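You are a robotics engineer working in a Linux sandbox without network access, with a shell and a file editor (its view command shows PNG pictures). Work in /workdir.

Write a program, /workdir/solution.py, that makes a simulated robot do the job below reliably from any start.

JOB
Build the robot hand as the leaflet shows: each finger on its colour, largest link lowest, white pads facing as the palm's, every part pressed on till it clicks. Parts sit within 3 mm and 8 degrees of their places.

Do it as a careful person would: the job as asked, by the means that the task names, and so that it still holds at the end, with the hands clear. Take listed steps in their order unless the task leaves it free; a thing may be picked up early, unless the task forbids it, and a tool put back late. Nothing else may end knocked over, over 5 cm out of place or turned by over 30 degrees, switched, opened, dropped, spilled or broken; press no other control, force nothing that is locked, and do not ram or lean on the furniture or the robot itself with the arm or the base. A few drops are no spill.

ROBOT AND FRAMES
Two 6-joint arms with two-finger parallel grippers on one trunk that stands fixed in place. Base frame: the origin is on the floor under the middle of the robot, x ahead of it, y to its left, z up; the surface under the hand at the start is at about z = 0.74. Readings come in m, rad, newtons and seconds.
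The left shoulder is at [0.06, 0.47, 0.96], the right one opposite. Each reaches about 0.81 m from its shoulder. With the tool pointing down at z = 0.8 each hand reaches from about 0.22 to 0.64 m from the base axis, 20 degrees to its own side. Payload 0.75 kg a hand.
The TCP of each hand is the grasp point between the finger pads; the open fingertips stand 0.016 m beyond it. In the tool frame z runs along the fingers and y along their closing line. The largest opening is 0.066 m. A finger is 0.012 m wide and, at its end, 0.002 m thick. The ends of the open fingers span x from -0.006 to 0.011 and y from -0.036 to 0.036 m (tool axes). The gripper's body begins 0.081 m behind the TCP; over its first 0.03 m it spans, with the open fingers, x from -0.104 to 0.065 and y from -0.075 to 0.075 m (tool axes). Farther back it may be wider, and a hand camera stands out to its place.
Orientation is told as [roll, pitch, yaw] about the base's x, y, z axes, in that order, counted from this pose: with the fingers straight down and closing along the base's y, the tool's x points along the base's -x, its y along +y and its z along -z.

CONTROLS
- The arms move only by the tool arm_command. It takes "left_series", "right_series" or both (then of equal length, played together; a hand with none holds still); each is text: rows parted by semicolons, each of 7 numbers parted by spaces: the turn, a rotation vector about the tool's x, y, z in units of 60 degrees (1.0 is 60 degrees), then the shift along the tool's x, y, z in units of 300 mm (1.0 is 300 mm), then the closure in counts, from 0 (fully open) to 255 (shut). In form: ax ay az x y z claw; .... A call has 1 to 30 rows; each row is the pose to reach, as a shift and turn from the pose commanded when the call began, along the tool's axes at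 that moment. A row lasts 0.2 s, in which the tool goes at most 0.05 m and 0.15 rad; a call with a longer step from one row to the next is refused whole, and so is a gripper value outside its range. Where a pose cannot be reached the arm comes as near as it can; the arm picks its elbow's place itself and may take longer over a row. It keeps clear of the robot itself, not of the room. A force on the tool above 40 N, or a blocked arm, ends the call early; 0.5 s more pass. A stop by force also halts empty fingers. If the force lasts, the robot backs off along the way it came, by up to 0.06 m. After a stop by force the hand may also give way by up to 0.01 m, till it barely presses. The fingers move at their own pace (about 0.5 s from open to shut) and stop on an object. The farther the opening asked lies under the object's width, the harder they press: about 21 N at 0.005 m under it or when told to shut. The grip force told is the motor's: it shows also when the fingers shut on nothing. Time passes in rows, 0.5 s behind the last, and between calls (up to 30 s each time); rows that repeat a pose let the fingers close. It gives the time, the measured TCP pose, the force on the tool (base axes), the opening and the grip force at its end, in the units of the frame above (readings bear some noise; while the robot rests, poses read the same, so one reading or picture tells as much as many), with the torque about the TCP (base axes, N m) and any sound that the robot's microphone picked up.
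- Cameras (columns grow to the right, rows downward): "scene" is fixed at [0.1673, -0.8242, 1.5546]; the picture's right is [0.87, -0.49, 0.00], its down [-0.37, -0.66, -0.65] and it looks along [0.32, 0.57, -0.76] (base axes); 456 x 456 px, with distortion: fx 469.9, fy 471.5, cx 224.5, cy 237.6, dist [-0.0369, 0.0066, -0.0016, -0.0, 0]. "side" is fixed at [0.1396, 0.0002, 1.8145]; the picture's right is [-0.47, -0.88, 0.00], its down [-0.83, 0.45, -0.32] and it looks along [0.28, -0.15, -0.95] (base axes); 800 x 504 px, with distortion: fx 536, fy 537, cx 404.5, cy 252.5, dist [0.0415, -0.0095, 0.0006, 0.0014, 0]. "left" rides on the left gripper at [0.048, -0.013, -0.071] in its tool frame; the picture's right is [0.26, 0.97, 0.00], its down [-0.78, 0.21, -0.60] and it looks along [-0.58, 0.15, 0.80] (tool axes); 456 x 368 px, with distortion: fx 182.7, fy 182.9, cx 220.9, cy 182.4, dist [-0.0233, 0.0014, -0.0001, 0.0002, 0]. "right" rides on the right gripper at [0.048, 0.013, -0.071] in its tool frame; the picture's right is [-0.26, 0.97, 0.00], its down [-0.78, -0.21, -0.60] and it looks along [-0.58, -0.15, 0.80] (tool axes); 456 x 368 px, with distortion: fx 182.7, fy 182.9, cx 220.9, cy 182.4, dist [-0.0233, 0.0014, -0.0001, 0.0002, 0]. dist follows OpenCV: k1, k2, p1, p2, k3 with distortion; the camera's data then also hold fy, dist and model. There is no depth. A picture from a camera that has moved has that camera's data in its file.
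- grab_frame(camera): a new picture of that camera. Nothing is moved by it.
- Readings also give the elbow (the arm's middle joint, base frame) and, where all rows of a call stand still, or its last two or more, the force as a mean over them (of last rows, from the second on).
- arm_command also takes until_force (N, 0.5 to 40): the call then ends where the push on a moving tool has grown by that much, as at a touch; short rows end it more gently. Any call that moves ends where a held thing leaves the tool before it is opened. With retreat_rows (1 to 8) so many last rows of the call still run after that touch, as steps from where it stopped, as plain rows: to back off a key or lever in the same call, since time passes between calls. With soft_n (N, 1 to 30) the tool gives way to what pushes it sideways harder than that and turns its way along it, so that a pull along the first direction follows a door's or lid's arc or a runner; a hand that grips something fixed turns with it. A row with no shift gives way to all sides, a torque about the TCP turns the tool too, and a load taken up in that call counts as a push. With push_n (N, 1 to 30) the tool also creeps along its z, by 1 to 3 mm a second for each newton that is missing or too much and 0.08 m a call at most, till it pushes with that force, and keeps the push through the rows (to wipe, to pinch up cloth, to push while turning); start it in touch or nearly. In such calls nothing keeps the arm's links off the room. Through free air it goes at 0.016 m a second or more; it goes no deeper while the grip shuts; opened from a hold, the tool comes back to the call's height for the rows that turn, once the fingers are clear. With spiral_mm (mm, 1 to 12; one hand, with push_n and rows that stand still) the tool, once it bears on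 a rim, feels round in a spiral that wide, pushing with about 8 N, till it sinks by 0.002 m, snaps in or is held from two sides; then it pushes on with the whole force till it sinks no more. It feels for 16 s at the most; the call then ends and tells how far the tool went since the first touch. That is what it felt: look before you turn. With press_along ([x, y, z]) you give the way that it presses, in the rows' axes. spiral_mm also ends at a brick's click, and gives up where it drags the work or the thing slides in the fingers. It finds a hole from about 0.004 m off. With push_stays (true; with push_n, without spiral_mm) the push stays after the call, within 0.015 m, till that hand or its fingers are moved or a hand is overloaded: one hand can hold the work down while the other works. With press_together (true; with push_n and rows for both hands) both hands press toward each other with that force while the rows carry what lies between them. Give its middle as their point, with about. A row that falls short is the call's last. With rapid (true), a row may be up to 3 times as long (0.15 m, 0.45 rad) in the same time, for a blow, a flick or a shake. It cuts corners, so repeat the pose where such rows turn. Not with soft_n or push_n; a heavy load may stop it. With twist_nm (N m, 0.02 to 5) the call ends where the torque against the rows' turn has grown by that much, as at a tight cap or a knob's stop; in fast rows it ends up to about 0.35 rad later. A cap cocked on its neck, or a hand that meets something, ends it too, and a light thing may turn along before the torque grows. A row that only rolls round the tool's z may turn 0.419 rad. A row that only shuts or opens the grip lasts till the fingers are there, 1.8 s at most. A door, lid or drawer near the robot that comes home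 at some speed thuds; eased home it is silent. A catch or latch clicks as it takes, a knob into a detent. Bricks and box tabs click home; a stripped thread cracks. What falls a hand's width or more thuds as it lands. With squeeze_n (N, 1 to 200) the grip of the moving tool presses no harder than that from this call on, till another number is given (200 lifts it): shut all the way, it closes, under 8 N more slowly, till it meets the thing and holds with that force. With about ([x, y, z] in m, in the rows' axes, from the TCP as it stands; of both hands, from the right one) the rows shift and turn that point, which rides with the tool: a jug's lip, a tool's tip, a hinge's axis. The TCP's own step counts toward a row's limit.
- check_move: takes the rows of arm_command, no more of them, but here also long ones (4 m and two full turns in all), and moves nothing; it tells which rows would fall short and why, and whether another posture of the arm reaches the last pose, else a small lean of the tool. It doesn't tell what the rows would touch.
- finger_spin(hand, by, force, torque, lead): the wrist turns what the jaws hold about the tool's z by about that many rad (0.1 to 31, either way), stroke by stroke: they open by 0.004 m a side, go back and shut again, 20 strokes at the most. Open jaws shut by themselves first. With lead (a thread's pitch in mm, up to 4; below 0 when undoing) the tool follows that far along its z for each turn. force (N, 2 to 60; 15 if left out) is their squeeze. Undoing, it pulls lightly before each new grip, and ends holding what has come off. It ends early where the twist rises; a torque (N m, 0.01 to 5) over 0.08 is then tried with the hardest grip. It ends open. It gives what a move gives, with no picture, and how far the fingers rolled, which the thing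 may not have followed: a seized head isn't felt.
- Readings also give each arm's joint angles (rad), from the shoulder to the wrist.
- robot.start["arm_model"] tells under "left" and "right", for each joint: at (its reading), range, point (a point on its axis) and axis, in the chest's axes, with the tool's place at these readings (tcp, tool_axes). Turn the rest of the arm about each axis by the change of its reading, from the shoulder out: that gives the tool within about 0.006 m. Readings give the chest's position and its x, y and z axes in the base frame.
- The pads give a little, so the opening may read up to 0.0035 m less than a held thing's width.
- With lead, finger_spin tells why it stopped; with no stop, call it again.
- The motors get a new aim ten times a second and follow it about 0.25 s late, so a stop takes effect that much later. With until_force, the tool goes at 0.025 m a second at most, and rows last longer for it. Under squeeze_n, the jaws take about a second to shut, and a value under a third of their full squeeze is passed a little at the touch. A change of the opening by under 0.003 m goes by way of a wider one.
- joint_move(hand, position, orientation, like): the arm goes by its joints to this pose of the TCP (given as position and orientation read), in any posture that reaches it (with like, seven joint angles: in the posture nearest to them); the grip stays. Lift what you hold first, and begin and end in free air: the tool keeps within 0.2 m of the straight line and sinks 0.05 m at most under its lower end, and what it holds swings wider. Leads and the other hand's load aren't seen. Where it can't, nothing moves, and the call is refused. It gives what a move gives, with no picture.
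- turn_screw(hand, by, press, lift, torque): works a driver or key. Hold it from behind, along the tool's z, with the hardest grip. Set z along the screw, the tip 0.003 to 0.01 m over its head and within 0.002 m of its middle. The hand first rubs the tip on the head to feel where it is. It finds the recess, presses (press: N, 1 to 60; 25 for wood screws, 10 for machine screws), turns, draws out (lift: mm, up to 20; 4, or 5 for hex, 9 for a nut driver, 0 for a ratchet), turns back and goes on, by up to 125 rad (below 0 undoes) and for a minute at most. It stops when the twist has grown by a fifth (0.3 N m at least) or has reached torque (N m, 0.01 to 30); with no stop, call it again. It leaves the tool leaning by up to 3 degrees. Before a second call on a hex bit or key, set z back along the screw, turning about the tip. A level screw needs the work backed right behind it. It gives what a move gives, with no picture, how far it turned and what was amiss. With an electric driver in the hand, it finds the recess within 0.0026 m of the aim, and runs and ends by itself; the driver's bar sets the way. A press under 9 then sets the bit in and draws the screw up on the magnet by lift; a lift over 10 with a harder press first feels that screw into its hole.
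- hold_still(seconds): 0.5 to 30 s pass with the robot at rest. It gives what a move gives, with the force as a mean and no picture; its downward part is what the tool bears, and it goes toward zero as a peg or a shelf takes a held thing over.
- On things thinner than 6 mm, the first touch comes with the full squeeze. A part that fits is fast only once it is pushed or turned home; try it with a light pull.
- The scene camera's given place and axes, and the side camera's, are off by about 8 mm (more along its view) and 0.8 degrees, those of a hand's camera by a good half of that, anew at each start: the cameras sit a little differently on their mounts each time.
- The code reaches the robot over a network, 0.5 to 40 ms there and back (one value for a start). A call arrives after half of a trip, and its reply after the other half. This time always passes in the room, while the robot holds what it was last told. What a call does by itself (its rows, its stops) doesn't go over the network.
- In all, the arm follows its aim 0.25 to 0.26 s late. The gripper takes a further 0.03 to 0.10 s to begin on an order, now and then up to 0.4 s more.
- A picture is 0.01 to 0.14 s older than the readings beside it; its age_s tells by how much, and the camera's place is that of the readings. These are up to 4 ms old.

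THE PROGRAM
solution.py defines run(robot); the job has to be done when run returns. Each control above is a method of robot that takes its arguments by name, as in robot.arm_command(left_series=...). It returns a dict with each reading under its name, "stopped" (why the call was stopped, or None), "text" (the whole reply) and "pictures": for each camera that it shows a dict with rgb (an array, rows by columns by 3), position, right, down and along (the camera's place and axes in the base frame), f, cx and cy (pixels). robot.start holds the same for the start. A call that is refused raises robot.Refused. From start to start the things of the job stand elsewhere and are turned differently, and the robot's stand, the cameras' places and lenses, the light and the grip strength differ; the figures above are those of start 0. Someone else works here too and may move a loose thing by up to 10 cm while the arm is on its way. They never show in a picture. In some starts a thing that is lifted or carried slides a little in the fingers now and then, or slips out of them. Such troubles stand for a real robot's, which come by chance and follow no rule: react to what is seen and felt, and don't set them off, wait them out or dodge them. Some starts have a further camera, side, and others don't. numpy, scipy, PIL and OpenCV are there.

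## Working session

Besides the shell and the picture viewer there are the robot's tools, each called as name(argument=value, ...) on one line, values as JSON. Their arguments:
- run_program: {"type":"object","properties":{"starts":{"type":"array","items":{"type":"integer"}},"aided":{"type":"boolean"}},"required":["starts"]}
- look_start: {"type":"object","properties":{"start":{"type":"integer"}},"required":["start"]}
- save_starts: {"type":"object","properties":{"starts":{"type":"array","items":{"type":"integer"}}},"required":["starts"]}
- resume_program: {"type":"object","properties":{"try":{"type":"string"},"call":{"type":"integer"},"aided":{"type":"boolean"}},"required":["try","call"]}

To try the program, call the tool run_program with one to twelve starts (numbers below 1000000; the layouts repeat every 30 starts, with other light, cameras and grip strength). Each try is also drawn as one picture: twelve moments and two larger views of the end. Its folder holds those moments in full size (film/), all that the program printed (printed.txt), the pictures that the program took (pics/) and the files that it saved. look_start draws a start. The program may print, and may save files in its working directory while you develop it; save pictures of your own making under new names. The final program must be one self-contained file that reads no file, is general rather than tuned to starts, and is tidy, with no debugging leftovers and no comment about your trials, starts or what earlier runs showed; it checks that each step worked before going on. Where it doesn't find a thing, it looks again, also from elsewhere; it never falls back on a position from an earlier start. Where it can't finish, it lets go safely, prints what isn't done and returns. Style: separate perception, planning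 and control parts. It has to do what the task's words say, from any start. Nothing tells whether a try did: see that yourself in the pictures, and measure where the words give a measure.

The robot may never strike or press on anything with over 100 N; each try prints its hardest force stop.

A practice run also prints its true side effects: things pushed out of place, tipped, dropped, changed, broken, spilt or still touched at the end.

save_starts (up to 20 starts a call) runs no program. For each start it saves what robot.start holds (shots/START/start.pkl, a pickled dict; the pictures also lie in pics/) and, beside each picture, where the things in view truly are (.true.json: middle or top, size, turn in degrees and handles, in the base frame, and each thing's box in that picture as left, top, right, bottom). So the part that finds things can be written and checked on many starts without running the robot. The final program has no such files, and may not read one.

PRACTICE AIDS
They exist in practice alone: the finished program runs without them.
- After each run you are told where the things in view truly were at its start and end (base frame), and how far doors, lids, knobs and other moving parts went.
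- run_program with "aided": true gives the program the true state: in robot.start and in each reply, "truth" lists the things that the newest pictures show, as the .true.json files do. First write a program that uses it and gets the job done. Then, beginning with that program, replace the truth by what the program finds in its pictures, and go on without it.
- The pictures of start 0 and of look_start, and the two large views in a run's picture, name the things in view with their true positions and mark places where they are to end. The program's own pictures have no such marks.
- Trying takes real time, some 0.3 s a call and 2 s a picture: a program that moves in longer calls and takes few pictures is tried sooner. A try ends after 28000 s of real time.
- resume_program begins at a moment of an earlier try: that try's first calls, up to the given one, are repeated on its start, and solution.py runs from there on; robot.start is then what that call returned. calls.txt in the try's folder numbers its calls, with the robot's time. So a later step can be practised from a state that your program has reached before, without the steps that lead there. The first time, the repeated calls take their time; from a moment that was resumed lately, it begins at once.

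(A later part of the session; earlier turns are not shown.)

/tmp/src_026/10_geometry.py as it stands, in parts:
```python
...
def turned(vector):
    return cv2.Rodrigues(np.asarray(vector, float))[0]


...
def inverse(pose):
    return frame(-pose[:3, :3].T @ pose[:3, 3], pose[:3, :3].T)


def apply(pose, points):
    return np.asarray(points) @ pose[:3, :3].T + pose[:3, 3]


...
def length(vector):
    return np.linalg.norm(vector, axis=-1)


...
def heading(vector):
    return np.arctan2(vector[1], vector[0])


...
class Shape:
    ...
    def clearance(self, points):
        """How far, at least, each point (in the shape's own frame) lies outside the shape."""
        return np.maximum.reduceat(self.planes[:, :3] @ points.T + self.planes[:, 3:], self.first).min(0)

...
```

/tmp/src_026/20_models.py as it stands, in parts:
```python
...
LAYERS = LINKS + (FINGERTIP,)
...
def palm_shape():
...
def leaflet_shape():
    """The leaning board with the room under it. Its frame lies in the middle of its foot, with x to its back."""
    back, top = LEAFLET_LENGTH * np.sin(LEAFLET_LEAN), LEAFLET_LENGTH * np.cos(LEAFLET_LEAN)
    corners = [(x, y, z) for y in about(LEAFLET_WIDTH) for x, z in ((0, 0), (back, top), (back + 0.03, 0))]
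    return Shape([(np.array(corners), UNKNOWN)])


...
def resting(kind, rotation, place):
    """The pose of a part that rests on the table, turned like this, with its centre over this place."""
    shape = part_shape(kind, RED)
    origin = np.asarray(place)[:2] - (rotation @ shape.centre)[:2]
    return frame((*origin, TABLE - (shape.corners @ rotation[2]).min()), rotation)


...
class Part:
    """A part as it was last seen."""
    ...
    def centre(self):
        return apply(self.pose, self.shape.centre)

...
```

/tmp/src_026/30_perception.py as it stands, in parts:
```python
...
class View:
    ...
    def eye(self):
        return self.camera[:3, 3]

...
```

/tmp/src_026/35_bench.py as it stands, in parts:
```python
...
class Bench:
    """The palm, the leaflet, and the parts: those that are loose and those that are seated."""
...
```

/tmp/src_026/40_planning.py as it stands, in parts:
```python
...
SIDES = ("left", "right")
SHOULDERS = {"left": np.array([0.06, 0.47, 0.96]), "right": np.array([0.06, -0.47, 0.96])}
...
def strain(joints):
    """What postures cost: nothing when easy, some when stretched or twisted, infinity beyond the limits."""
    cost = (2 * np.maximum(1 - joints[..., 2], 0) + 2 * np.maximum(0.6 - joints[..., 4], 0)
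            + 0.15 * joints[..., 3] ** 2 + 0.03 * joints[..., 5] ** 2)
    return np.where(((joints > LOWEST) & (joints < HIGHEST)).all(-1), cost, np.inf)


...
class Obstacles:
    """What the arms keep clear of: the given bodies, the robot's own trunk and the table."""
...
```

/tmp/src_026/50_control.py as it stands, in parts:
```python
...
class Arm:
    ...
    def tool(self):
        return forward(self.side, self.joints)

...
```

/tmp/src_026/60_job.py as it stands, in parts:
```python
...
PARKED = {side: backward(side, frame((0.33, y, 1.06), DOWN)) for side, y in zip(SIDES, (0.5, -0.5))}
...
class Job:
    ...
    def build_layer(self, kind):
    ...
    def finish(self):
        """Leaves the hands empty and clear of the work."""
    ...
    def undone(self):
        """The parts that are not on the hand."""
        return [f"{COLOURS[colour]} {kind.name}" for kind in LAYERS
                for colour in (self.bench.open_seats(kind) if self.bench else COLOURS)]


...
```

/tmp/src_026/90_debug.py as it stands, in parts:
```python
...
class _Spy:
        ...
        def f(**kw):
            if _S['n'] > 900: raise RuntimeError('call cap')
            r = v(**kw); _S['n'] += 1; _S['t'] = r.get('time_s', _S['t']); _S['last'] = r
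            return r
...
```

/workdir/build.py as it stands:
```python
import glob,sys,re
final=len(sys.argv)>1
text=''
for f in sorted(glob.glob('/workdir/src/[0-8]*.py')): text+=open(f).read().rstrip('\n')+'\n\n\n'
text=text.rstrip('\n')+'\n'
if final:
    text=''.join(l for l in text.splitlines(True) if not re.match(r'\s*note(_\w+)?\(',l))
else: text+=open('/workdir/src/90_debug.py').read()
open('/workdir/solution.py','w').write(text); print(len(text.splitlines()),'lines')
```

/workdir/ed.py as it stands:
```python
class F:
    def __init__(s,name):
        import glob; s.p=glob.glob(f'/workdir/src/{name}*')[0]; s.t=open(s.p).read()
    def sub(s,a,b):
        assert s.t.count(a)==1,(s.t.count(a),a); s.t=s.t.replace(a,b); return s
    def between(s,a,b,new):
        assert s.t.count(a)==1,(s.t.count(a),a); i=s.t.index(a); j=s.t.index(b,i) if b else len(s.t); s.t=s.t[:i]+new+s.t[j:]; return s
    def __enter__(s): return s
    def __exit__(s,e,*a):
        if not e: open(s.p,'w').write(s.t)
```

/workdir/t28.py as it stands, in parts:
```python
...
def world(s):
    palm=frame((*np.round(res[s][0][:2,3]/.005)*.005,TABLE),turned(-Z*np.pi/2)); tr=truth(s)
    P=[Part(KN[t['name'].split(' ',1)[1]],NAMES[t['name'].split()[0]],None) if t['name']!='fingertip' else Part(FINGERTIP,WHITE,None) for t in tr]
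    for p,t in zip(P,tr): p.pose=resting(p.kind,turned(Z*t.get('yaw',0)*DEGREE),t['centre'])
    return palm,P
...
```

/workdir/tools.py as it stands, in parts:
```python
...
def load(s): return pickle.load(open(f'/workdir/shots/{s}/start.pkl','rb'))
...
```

```bash
cd /workdir && cat t28.py | head -30 && cat > t93.py <<'E'
from t28 import *
LF=pickle.load(open('leaflets.pkl','rb'))
rows=[]
for s in range(30):
    palm,P=world(s)
    c=np.array([p.centre for p in P]); D=length(c[:,None,:2]-c[None,:,:2])+9*np.eye(len(c))
    gaps=[Obstacles([q.body for q in P if q is not p]).tree.query(p.cloud)[0].min() for p in P]
    pal=[Obstacles([(palm_shape(),palm)]).tree.query(p.cloud)[0].min() for p in P]
    lf=[Obstacles([(leaflet_shape(),LF[s])]).tree.query(p.cloud)[0].min() for p in P]
    loc=apply(inverse(palm),c); sh=np.min([length((c-x)[:,:2]) for x in SHOULDERS.values()],0)
    l=inverse(palm)@LF[s]
    print(s,len(P),'palm',palm[:2,3].round(3),'minD %.3f gap %.3f palm %.3f leaf %.3f'%(D.min(),min(gaps),min(pal),min(lf)),'x %.2f %.2f y %.2f %.2f'%(loc[:,0].min(),loc[:,0].max(),loc[:,1].min(),loc[:,1].max()),'sh %.2f %.2f'%(sh.min(),sh.max()),'lf',l[:2,3].round(2),round(np.degrees(heading(LF[s][:3,0]))))
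E
OMP_NUM_THREADS=1 python t93.py
```

```text
from lib import *; from tools import *; import time,sys
np.set_printoptions(linewidth=200,suppress=True,precision=1)
KN={k.name:k for k in LAYERS}; NAMES={v:k for k,v in COLOURS.items()}; res=pickle.load(open('palms.pkl','rb'))
def world(s):
    palm=frame((*np.round(res[s][0][:2,3]/.005)*.005,TABLE),turned(-Z*np.pi/2)); tr=truth(s)
    P=[Part(KN[t['name'].split(' ',1)[1]],NAMES[t['name'].split()[0]],None) if t['name']!='fingertip' else Part(FINGERTIP,WHITE,None) for t in tr]
    for p,t in zip(P,tr): p.pose=resting(p.kind,turned(Z*t.get('yaw',0)*DEGREE),t['centre'])
    return palm,P
if __name__=='__main__':
  print(len(palm_shape().cloud),len(leaflet_shape().cloud),len(trunk_shape().cloud),[len(part_shape(k,RED).cloud) for k in LAYERS])
  for s in range(30):
    palm,P=world(s); t0=time.time(); seated=[]; out=[]
    for kind in LAYERS:
        for c in (YELLOW,BLUE,GREEN,RED):
            G=grasps_of(kind); dues=np.array([g.cost for g in G]); seat=seat_of(palm,c,kind)
            ob=Obstacles([(palm_shape(),palm)]+[o.body for o in seated])
            S=Stances(G,alike(kind,seat),ob,PEEP+.01)
            for g in range(len(G)):
                for k in range(len(S.poses)):
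                    if np.isfinite(S.costs[g,k]) and (k%3==0): S.holds(g,k)
            tot=(S.costs[:,::3].min(1)+dues); out.append(tot.min()); seated.append(Part(kind,c,seat))
    print(s,1000*palm[:2,3],np.array(out),round(time.time()-t0,1))
    if s>11: break
0 16 palm [ 0.4 -0.2] minD 0.046 gap 0.018 palm 0.040 leaf 0.063 x -0.37 0.40 y -0.17 0.15 sh 0.26 0.67 lf [0.2 0.2] 4
1 16 palm [ 0.5 -0.1] minD 0.052 gap 0.025 palm 0.001 leaf 0.077 x -0.39 0.38 y -0.18 0.15 sh 0.26 0.66 lf [0.3 0.2] -12
2 16 palm [ 0.5 -0. ] minD 0.058 gap 0.020 palm 0.036 leaf 0.129 x -0.41 0.46 y -0.17 0.12 sh 0.28 0.70 lf [0.3 0.3] -6
3 16 palm [ 0.5 -0. ] minD 0.057 gap 0.017 palm 0.010 leaf 0.048 x -0.47 0.39 y -0.17 0.15 sh 0.34 0.73 lf [0.1 0.2] -2
4 16 palm [ 0.4 -0.1] minD 0.063 gap 0.030 palm 0.011 leaf 0.111 x -0.35 0.36 y -0.16 0.13 sh 0.26 0.60 lf [0.2 0.2] -5
5 16 palm [ 0.4 -0.1] minD 0.061 gap 0.027 palm 0.060 leaf 0.020 x -0.42 0.42 y -0.16 0.17 sh 0.30 0.65 lf [0.3 0.2] 1
6 16 palm [ 0.4 -0. ] minD 0.056 gap 0.026 palm 0.010 leaf 0.069 x -0.44 0.37 y -0.13 0.24 sh 0.22 0.60 lf [0.2 0.2] -12
7 16 palm [ 0.5 -0.1] minD 0.070 gap 0.037 palm 0.006 leaf 0.125 x -0.33 0.30 y -0.17 0.14 sh 0.30 0.67 lf [0.2 0.3] -3
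8 16 palm [0.4 0. ] minD 0.049 gap 0.019 palm 0.026 leaf 0.091 x -0.28 0.43 y -0.18 0.12 sh 0.29 0.61 lf [0.3 0.2] 3
9 16 palm [ 0.5 -0.1] minD 0.061 gap 0.025 palm 0.010 leaf 0.104 x -0.34 0.35 y -0.17 0.18 sh 0.30 0.73 lf [0.3 0.3] 13
10 16 palm [ 0.4 -0.2] minD 0.068 gap 0.032 palm 0.026 leaf 0.138 x -0.38 0.48 y -0.17 0.14 sh 0.20 0.62 lf [0.2 0.3] -14
11 16 palm [ 0.4 -0.1] minD 0.059 gap 0.029 palm 0.036 leaf 0.116 x -0.28 0.47 y -0.16 0.12 sh 0.24 0.61 lf [0.2 0.2] 1
12 16 palm [ 0.4 -0.1] minD 0.058 gap 0.023 palm 0.020 leaf 0.067 x -0.46 0.33 y -0.15 0.19 sh 0.28 0.64 lf [0.2 0.3] 1
13 16 palm [ 0.5 -0.1] minD 0.061 gap 0.036 palm 0.049 leaf 0.073 x -0.42 0.48 y -0.18 0.14 sh 0.24 0.66 lf [0.3 0.1] 14
14 16 palm [ 0.4 -0.1] minD 0.052 gap 0.022 palm 0.016 leaf 0.052 x -0.38 0.42 y -0.12 0.16 sh 0.31 0.65 lf [0.3 0.1] -5
15 16 palm [0.4 0. ] minD 0.051 gap 0.019 palm 0.013 leaf 0.108 x -0.34 0.40 y -0.19 0.22 sh 0.29 0.64 lf [0.2 0.2] -1
16 16 palm [ 0.4 -0.1] minD 0.069 gap 0.034 palm 0.016 leaf 0.074 x -0.33 0.46 y -0.13 0.16 sh 0.28 0.59 lf [0.3 0.3] 2
17 16 palm [ 0.4 -0.1] minD 0.064 gap 0.032 palm 0.030 leaf 0.041 x -0.35 0.48 y -0.14 0.20 sh 0.28 0.68 lf [0.3 0.2] -1
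18 16 palm [0.4 0.1] minD 0.068 gap 0.036 palm 0.039 leaf 0.057 x -0.31 0.39 y -0.19 0.25 sh 0.21 0.64 lf [0.2 0.2] -2
19 16 palm [ 0.4 -0.1] minD 0.059 gap 0.028 palm 0.017 leaf 0.101 x -0.34 0.48 y -0.12 0.17 sh 0.25 0.64 lf [0.2 0.2] -13
20 16 palm [0.4 0.1] minD 0.072 gap 0.034 palm 0.035 leaf 0.062 x -0.35 0.43 y -0.17 0.16 sh 0.27 0.64 lf [0.2 0.3] -2
21 16 palm [ 0.5 -0.1] minD 0.062 gap 0.029 palm 0.003 leaf 0.063 x -0.28 0.41 y -0.16 0.16 sh 0.40 0.69 lf [0.2 0.2] -6
22 16 palm [ 0.4 -0.1] minD 0.056 gap 0.026 palm 0.017 leaf 0.046 x -0.38 0.48 y -0.17 0.15 sh 0.23 0.59 lf [0.2 0.2] 12
23 16 palm [0.4 0. ] minD 0.071 gap 0.041 palm 0.017 leaf 0.034 x -0.38 0.47 y -0.18 0.09 sh 0.20 0.60 lf [0.2 0.1] -3
24 16 palm [0.4 0.1] minD 0.047 gap 0.020 palm 0.005 leaf 0.067 x -0.43 0.39 y -0.15 0.13 sh 0.22 0.57 lf [0.2 0.2] -14
25 16 palm [ 0.5 -0. ] minD 0.061 gap 0.028 palm 0.015 leaf 0.055 x -0.43 0.45 y -0.17 0.19 sh 0.31 0.70 lf [0.2 0.2] -3
26 16 palm [ 0.4 -0.1] minD 0.065 gap 0.026 palm 0.011 leaf 0.035 x -0.31 0.45 y -0.17 0.25 sh 0.16 0.65 lf [0.3 0.2] 11
27 16 palm [0.4 0.1] minD 0.051 gap 0.018 palm 0.002 leaf 0.056 x -0.23 0.40 y -0.16 0.17 sh 0.22 0.60 lf [0.2 0.2] 4
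28 16 palm [ 0.4 -0.2] minD 0.075 gap 0.048 palm 0.025 leaf 0.045 x -0.36 0.48 y -0.16 0.12 sh 0.17 0.59 lf [0.2 0.2] 3
29 16 palm [ 0.4 -0.1] minD 0.066 gap 0.027 palm 0.027 leaf 0.074 x -0.40 0.41 y -0.17 0.18 sh 0.28 0.69 lf [0.3 0.2] 10
```

```bash
cd /workdir && cat > t94.py <<'E'
# synthetic layouts through the job's own order of work, with an ideal executor
from t28 import *
LF=pickle.load(open('leaflets.pkl','rb'))
W=[world(s) for s in range(30)]
pool=np.vstack([apply(inverse(palm),[p.centre for p in P]) for palm,P in W])
def layout(seed):
    rng=np.random.default_rng(seed); a,b=rng.integers(30,size=2)
    palm=W[a][0]; leaf=palm@inverse(W[b][0])@LF[b]; P=[]
    po,lo=Obstacles([(palm_shape(),palm)]).tree,Obstacles([(leaflet_shape(),leaf)]).tree
    for q in W[0][1]:
        while True:
            c=apply(palm,pool[rng.integers(len(pool))]+(*rng.normal(0,0.02,2),0))
            p=Part(q.kind,q.colour,resting(q.kind,turned(Z*rng.uniform(0,7)),c),20.,studied=True); l=apply(inverse(palm),c)
            if c[0]<0.225 or l[1]<-0.19 or min(length((c-x)[:2]) for x in SHOULDERS.values())>0.72: continue
            if palm_shape().clearance(apply(inverse(palm),p.cloud)).min()<0.002 or leaflet_shape().clearance(apply(inverse(leaf),p.cloud)).min()<0.02: continue
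            if apply(inverse(leaf),c)[0]>0 and abs(apply(inverse(leaf),c)[1])<0.25: continue
            if P and Obstacles([o.body for o in P]).tree.query(p.cloud)[0].min()<0.018: continue
            P.append(p); break
    return palm,leaf,P
class FakeArm:
    def __init__(s,side): s.side=side; s.joints=PARKED[side]; s.part=None
class Sim(Job):
    def __init__(s,palm,leaf,P):
        s.arms={k:FakeArm(k) for k in SIDES}; s.bench=Bench(palm,leaf); s.bench.loose=P; s.setbacks=collections.Counter(); s.jostled=False; s.out=''; s.worst=0
    def calibrate(s): s.out+=' |'
    def study(s,p): p.studied=True; p.doubtful=False
    def search(s,*a): pass
    def carry(s,p,c,st,later=None):
        s.out+=' %s%.0f%s%s'%(st.grasp.side[0].upper() if st.final else st.grasp.side[0],np.degrees(np.arccos(-st.grasp.tool[2,2])),'' if st.grasp.square else '*','' if st.final else '>')
        if st.cost>9: s.out+='(%.0f)'%st.cost
        p.pose=st.target
        if st.final: s.bench.loose.remove(p); s.bench.seated.append(p)
def sim(seed):
    t0=time.time(); J=Sim(*layout(seed)); res='ok'
    try:
        for k in LAYERS: J.build_layer(k)
    except Impasse as e:
        res='FAIL %s '%e+' '.join('%s %s'%(p,(1000*p.centre[:2]).round()) for p in J.bench.loose if p.hopeless)+' palm %s leaf %s'%(1000*J.bench.palm[:2,3],1000*J.bench.leaflet[:2,3])
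    print(seed,res,'t%.0f'%(time.time()-t0),J.out,flush=True)
if __name__=='__main__':
    for s in range(int(sys.argv[1]),int(sys.argv[2])): sim(s)
E
(OMP_NUM_THREADS=1 timeout 560 python t94.py 0 100 > /tmp/a.txt 2>&1 &  OMP_NUM_THREADS=1 timeout 560 python t94.py 100 200 > /tmp/b.txt 2>&1; wait); cat /tmp/a.txt /tmp/b.txt | wc -l; grep -v ' ok ' /tmp/a.txt /tmp/b.txt | cut -c1-330; grep -h ' ok ' /tmp/a.txt /tmp/b.txt | grep '(' | cut -c1-200
```

```text
28
0 ok t73  l38*>(33) r42> R0 R42 R30 R30 | l0> R15 R15 R42 L30 | l0> R15 R15 R30 L30 | R15 R15 L30 r15> L30 |
5 ok t41  r22*>(10) L0 L15 R52 L0 | L0 L0 r15> L0 L0 | L15 l30> L15 L0 L0 | L15 L15 L0 L15 |
104 ok t23  r35*>(10) l15> R0 R15 R15 R30 | R15 R15 r15> R15 L30 | R15 R15 R15 l15> R30 | R0 R15 L42 L30 |
```

```bash
cd /workdir && for d in runs/02[0-6]_*; do awk -v d=$d '/STEP/{s=$6" "$7" "$8} /MISHAP.*left the tool/{print d, $2, s}' $d/log.txt; done; ls -d runs/02[0-6]_* | wc -l; echo; cat runs/02[3-6]_*/log.txt | grep MISHAP | sed 's/.*MISHAP//' | sed 's/[0-9]\+/N/g' | cut -c1-90 | sort | uniq -c | sort -rn
```

```text
runs/020_start9 1536.4 fingertip right final
runs/023_start300 325.4 yellow long link
runs/023_start302 373.1 yellow long link
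runs/023_start312 741.7 fingertip left final
runs/023_start320 384.7 red knuckle left
runs/024_start303 772.9 fingertip right final
runs/024_start305 874.5 fingertip left final
runs/024_start309 195.9 yellow knuckle left
runs/024_start311 466.6 blue long link
runs/024_start340 433.0 green long link
runs/025_start328 743.1 fingertip right final
runs/026_start324 274.4 green knuckle left
runs/026_start352 312.9 red knuckle right
64

     10  the jaws did not meet the part's width
      7  stopped in row N (right hand): the held thing left the tool; the commanded pose is now th
      5  stopped in row N (left hand): the held thing left the tool; the commanded pose is now the
      1  the part does not come down on the table
      1  the jaws came down on something
```

```bash
cd /workdir && for d in runs/023_start312 runs/024_start303 runs/024_start305 runs/025_start328 runs/026_start324 runs/026_start352 runs/024_start311 runs/024_start340; do echo == $d; grep -E "STEP|MISHAP|studied" $d/log.txt | grep -B1 -A2 "left the tool" | cut -c1-150; done
```

```text
== runs/023_start312
1014 728.1 c372 p62 STEP fingertip left final cost 0.8 face -180 tilt 30 h 16 [382.7 160.8 754.4]  upright [0. 0. 0. 0.]
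1029 741.7 c378 p62 MISHAP stopped in row 23 (left hand): the held thing left the tool; the commanded pose is now the measured one
1156 831.6 c402 p70 STEP fingertip right final cost 0.7 face 0 tilt 30 h 16 [ 223.6 -200.   754.3]  upright [0. 0. 0. 0.]
1229 876.5 c429 p76 studied fingertip [332.1 175.9 756.1] True [0. 0. 0. 0.]
== runs/024_start303
1089 762.0 c396 p67 STEP fingertip right final cost -0.1 face 90 tilt -15 h 16 [375.9 -80.2 754.5]  upright [0. 0. 0. 0.]
1099 772.9 c402 p67 MISHAP stopped in row 11 (right hand): the held thing left the tool; the commanded pose is now the measured one
1115 781.7 c407 p68 STEP fingertip right final cost -0.0 face 90 tilt -15 h 16 [ 310.9 -119.   754.6]  upright [0. 0. 0. 0.]
1190 830.2 c429 p71 STEP fingertip right final cost 0.8 face 0 tilt 30 h 16 [ 562.1 -137.7  755.2]  upright [0. 0. 0. 0.]
== runs/024_start305
1358 863.8 c428 p74 STEP fingertip left final cost 2.1 face 0 tilt -42 h 16 [331.3 192.1 754.7]  upright [0. 0. 0. 0.]
1370 874.5 c434 p74 MISHAP stopped in row 10 (left hand): the held thing left the tool; the commanded pose is now the measured one
1381 882.4 c439 p75 STEP fingertip left final cost 2.4 face 0 tilt -42 h 16 [574.4 162.9 755.6]  upright [0. 0. 0. 0.]
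1591 1069.8 c558 p127 studied fingertip [790.9 254.9 755.4] True [0. 0. 0. 0.]
== runs/025_start328
1319 730.7 c351 p63 STEP fingertip right final cost 0.4 face 0 tilt -0 h 12 [ 293.5 -181.9  754.2]  upright [0. 0. 0. 0.]
1341 743.1 c357 p63 MISHAP stopped in row 9 (right hand): the held thing left the tool; the commanded pose is now the measured one
1383 764.8 c367 p66 studied fingertip [ 296.9 -179.2  753.2] True [0. 0. 0. 0.]
1418 780.5 c370 p67 STEP fingertip right final cost 1.2 face -180 tilt 30 h 16 [ 297.6 -178.1  754.1]  upright [0. 0. 0. 0.]
== runs/026_start324
 523 265.5 c98 p29 STEP green knuckle left final cost -0.4 face -180 tilt -0 h 27 [302.8 245.9 767.1]  upright [  0.  -90.  -73.1 -90. ]
 532 274.4 c104 p29 MISHAP stopped in row 1 (left hand): the held thing left the tool; the commanded pose is now the measured one
 586 295.5 c115 p32 studied green knuckle [305.9 241.9 767.3] True [  0. -80. -80. -80.]
 626 316.1 c117 p33 STEP green knuckle left final cost -0.4 face -180 tilt -0 h 27 [302.2 242.  767.5]  upright [  0.  -90.  -74.5 -90. ]
== runs/026_start352
 561 302.6 c129 p30 STEP red knuckle right final cost 0.2 face -180 tilt -15 h 27 [ 573.1 -171.9  767.7]  upright [  0.  -90.  -82.9 -90. ]
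 570 312.9 c135 p30 MISHAP stopped in row 8 (right hand): the held thing left the tool; the commanded pose is now the measured one
 642 334.7 c144 p33 studied red knuckle [ 574.9 -171.5  768.3] True [  0.  -80.  -78.1 -80. ]
 664 350.6 c146 p34 STEP red knuckle right final cost 0.2 face -180 tilt -15 h 27 [ 574.1 -171.3  768. ]  upright [  0.  -90.  -80.4 -90. ]
== runs/024_start311
 759 447.6 c191 p39 STEP blue long link right final cost -0.4 face -90 tilt -0 h 21 [ 525.4 -576.5  762.7]  upright [  0.  -90.  -61.4 -90. ]
 774 466.6 c197 p39 MISHAP stopped in row 19 (right hand): the held thing left the tool; the commanded pose is now the measured one
 833 488.8 c208 p43 studied blue long link [ 539.4 -385.   763.7] True [  0.  -80.  -55.2 -80. ]
 852 501.0 c210 p44 STEP blue long link right final cost -0.5 face 90 tilt -0 h 21 [ 536.8 -383.6  762.8]  upright [  0.  -90.  -71.3 -90. ]
== runs/024_start340
 667 422.6 c204 p48 STEP green long link right final cost -0.4 face -180 tilt -0 h 21 [ 394.4 -636.2  762.5]  upright [  0.  -90.  -71.2 -90. ]
 677 433.0 c210 p48 MISHAP stopped in row 9 (right hand): the held thing left the tool; the commanded pose is now the measured one
 795 469.8 c221 p52 studied green long link [ 377.2 -638.6  756.2] False [0. 0. 0. 0.]
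 831 487.1 c224 p53 STEP green long link right final cost 2.5 face -90 tilt -42 h 21 [ 377.3 -639.8  756.6]  LYING [0. 0. 0. 0.]
```

```bash
cd /workdir && python - <<'E'
from ed import F
with F('40') as f:
    f.sub("    chosen = [strain(postures).argmin()]\n","    chosen = list(strain(postures).argsort()[:1])\n")
with F('60') as f:
    f.sub("""{', '.join(job.undone()) or 'none'}.")
    job.finish()""","""{', '.join(job.undone()) or 'none'}.")
    finally:
        job.finish()""")
E
python build.py && (OMP_NUM_THREADS=1 nohup nice -n 15 python t94.py 200 300 > /tmp/c.txt 2>&1 &)
```

```text
2311 lines
```

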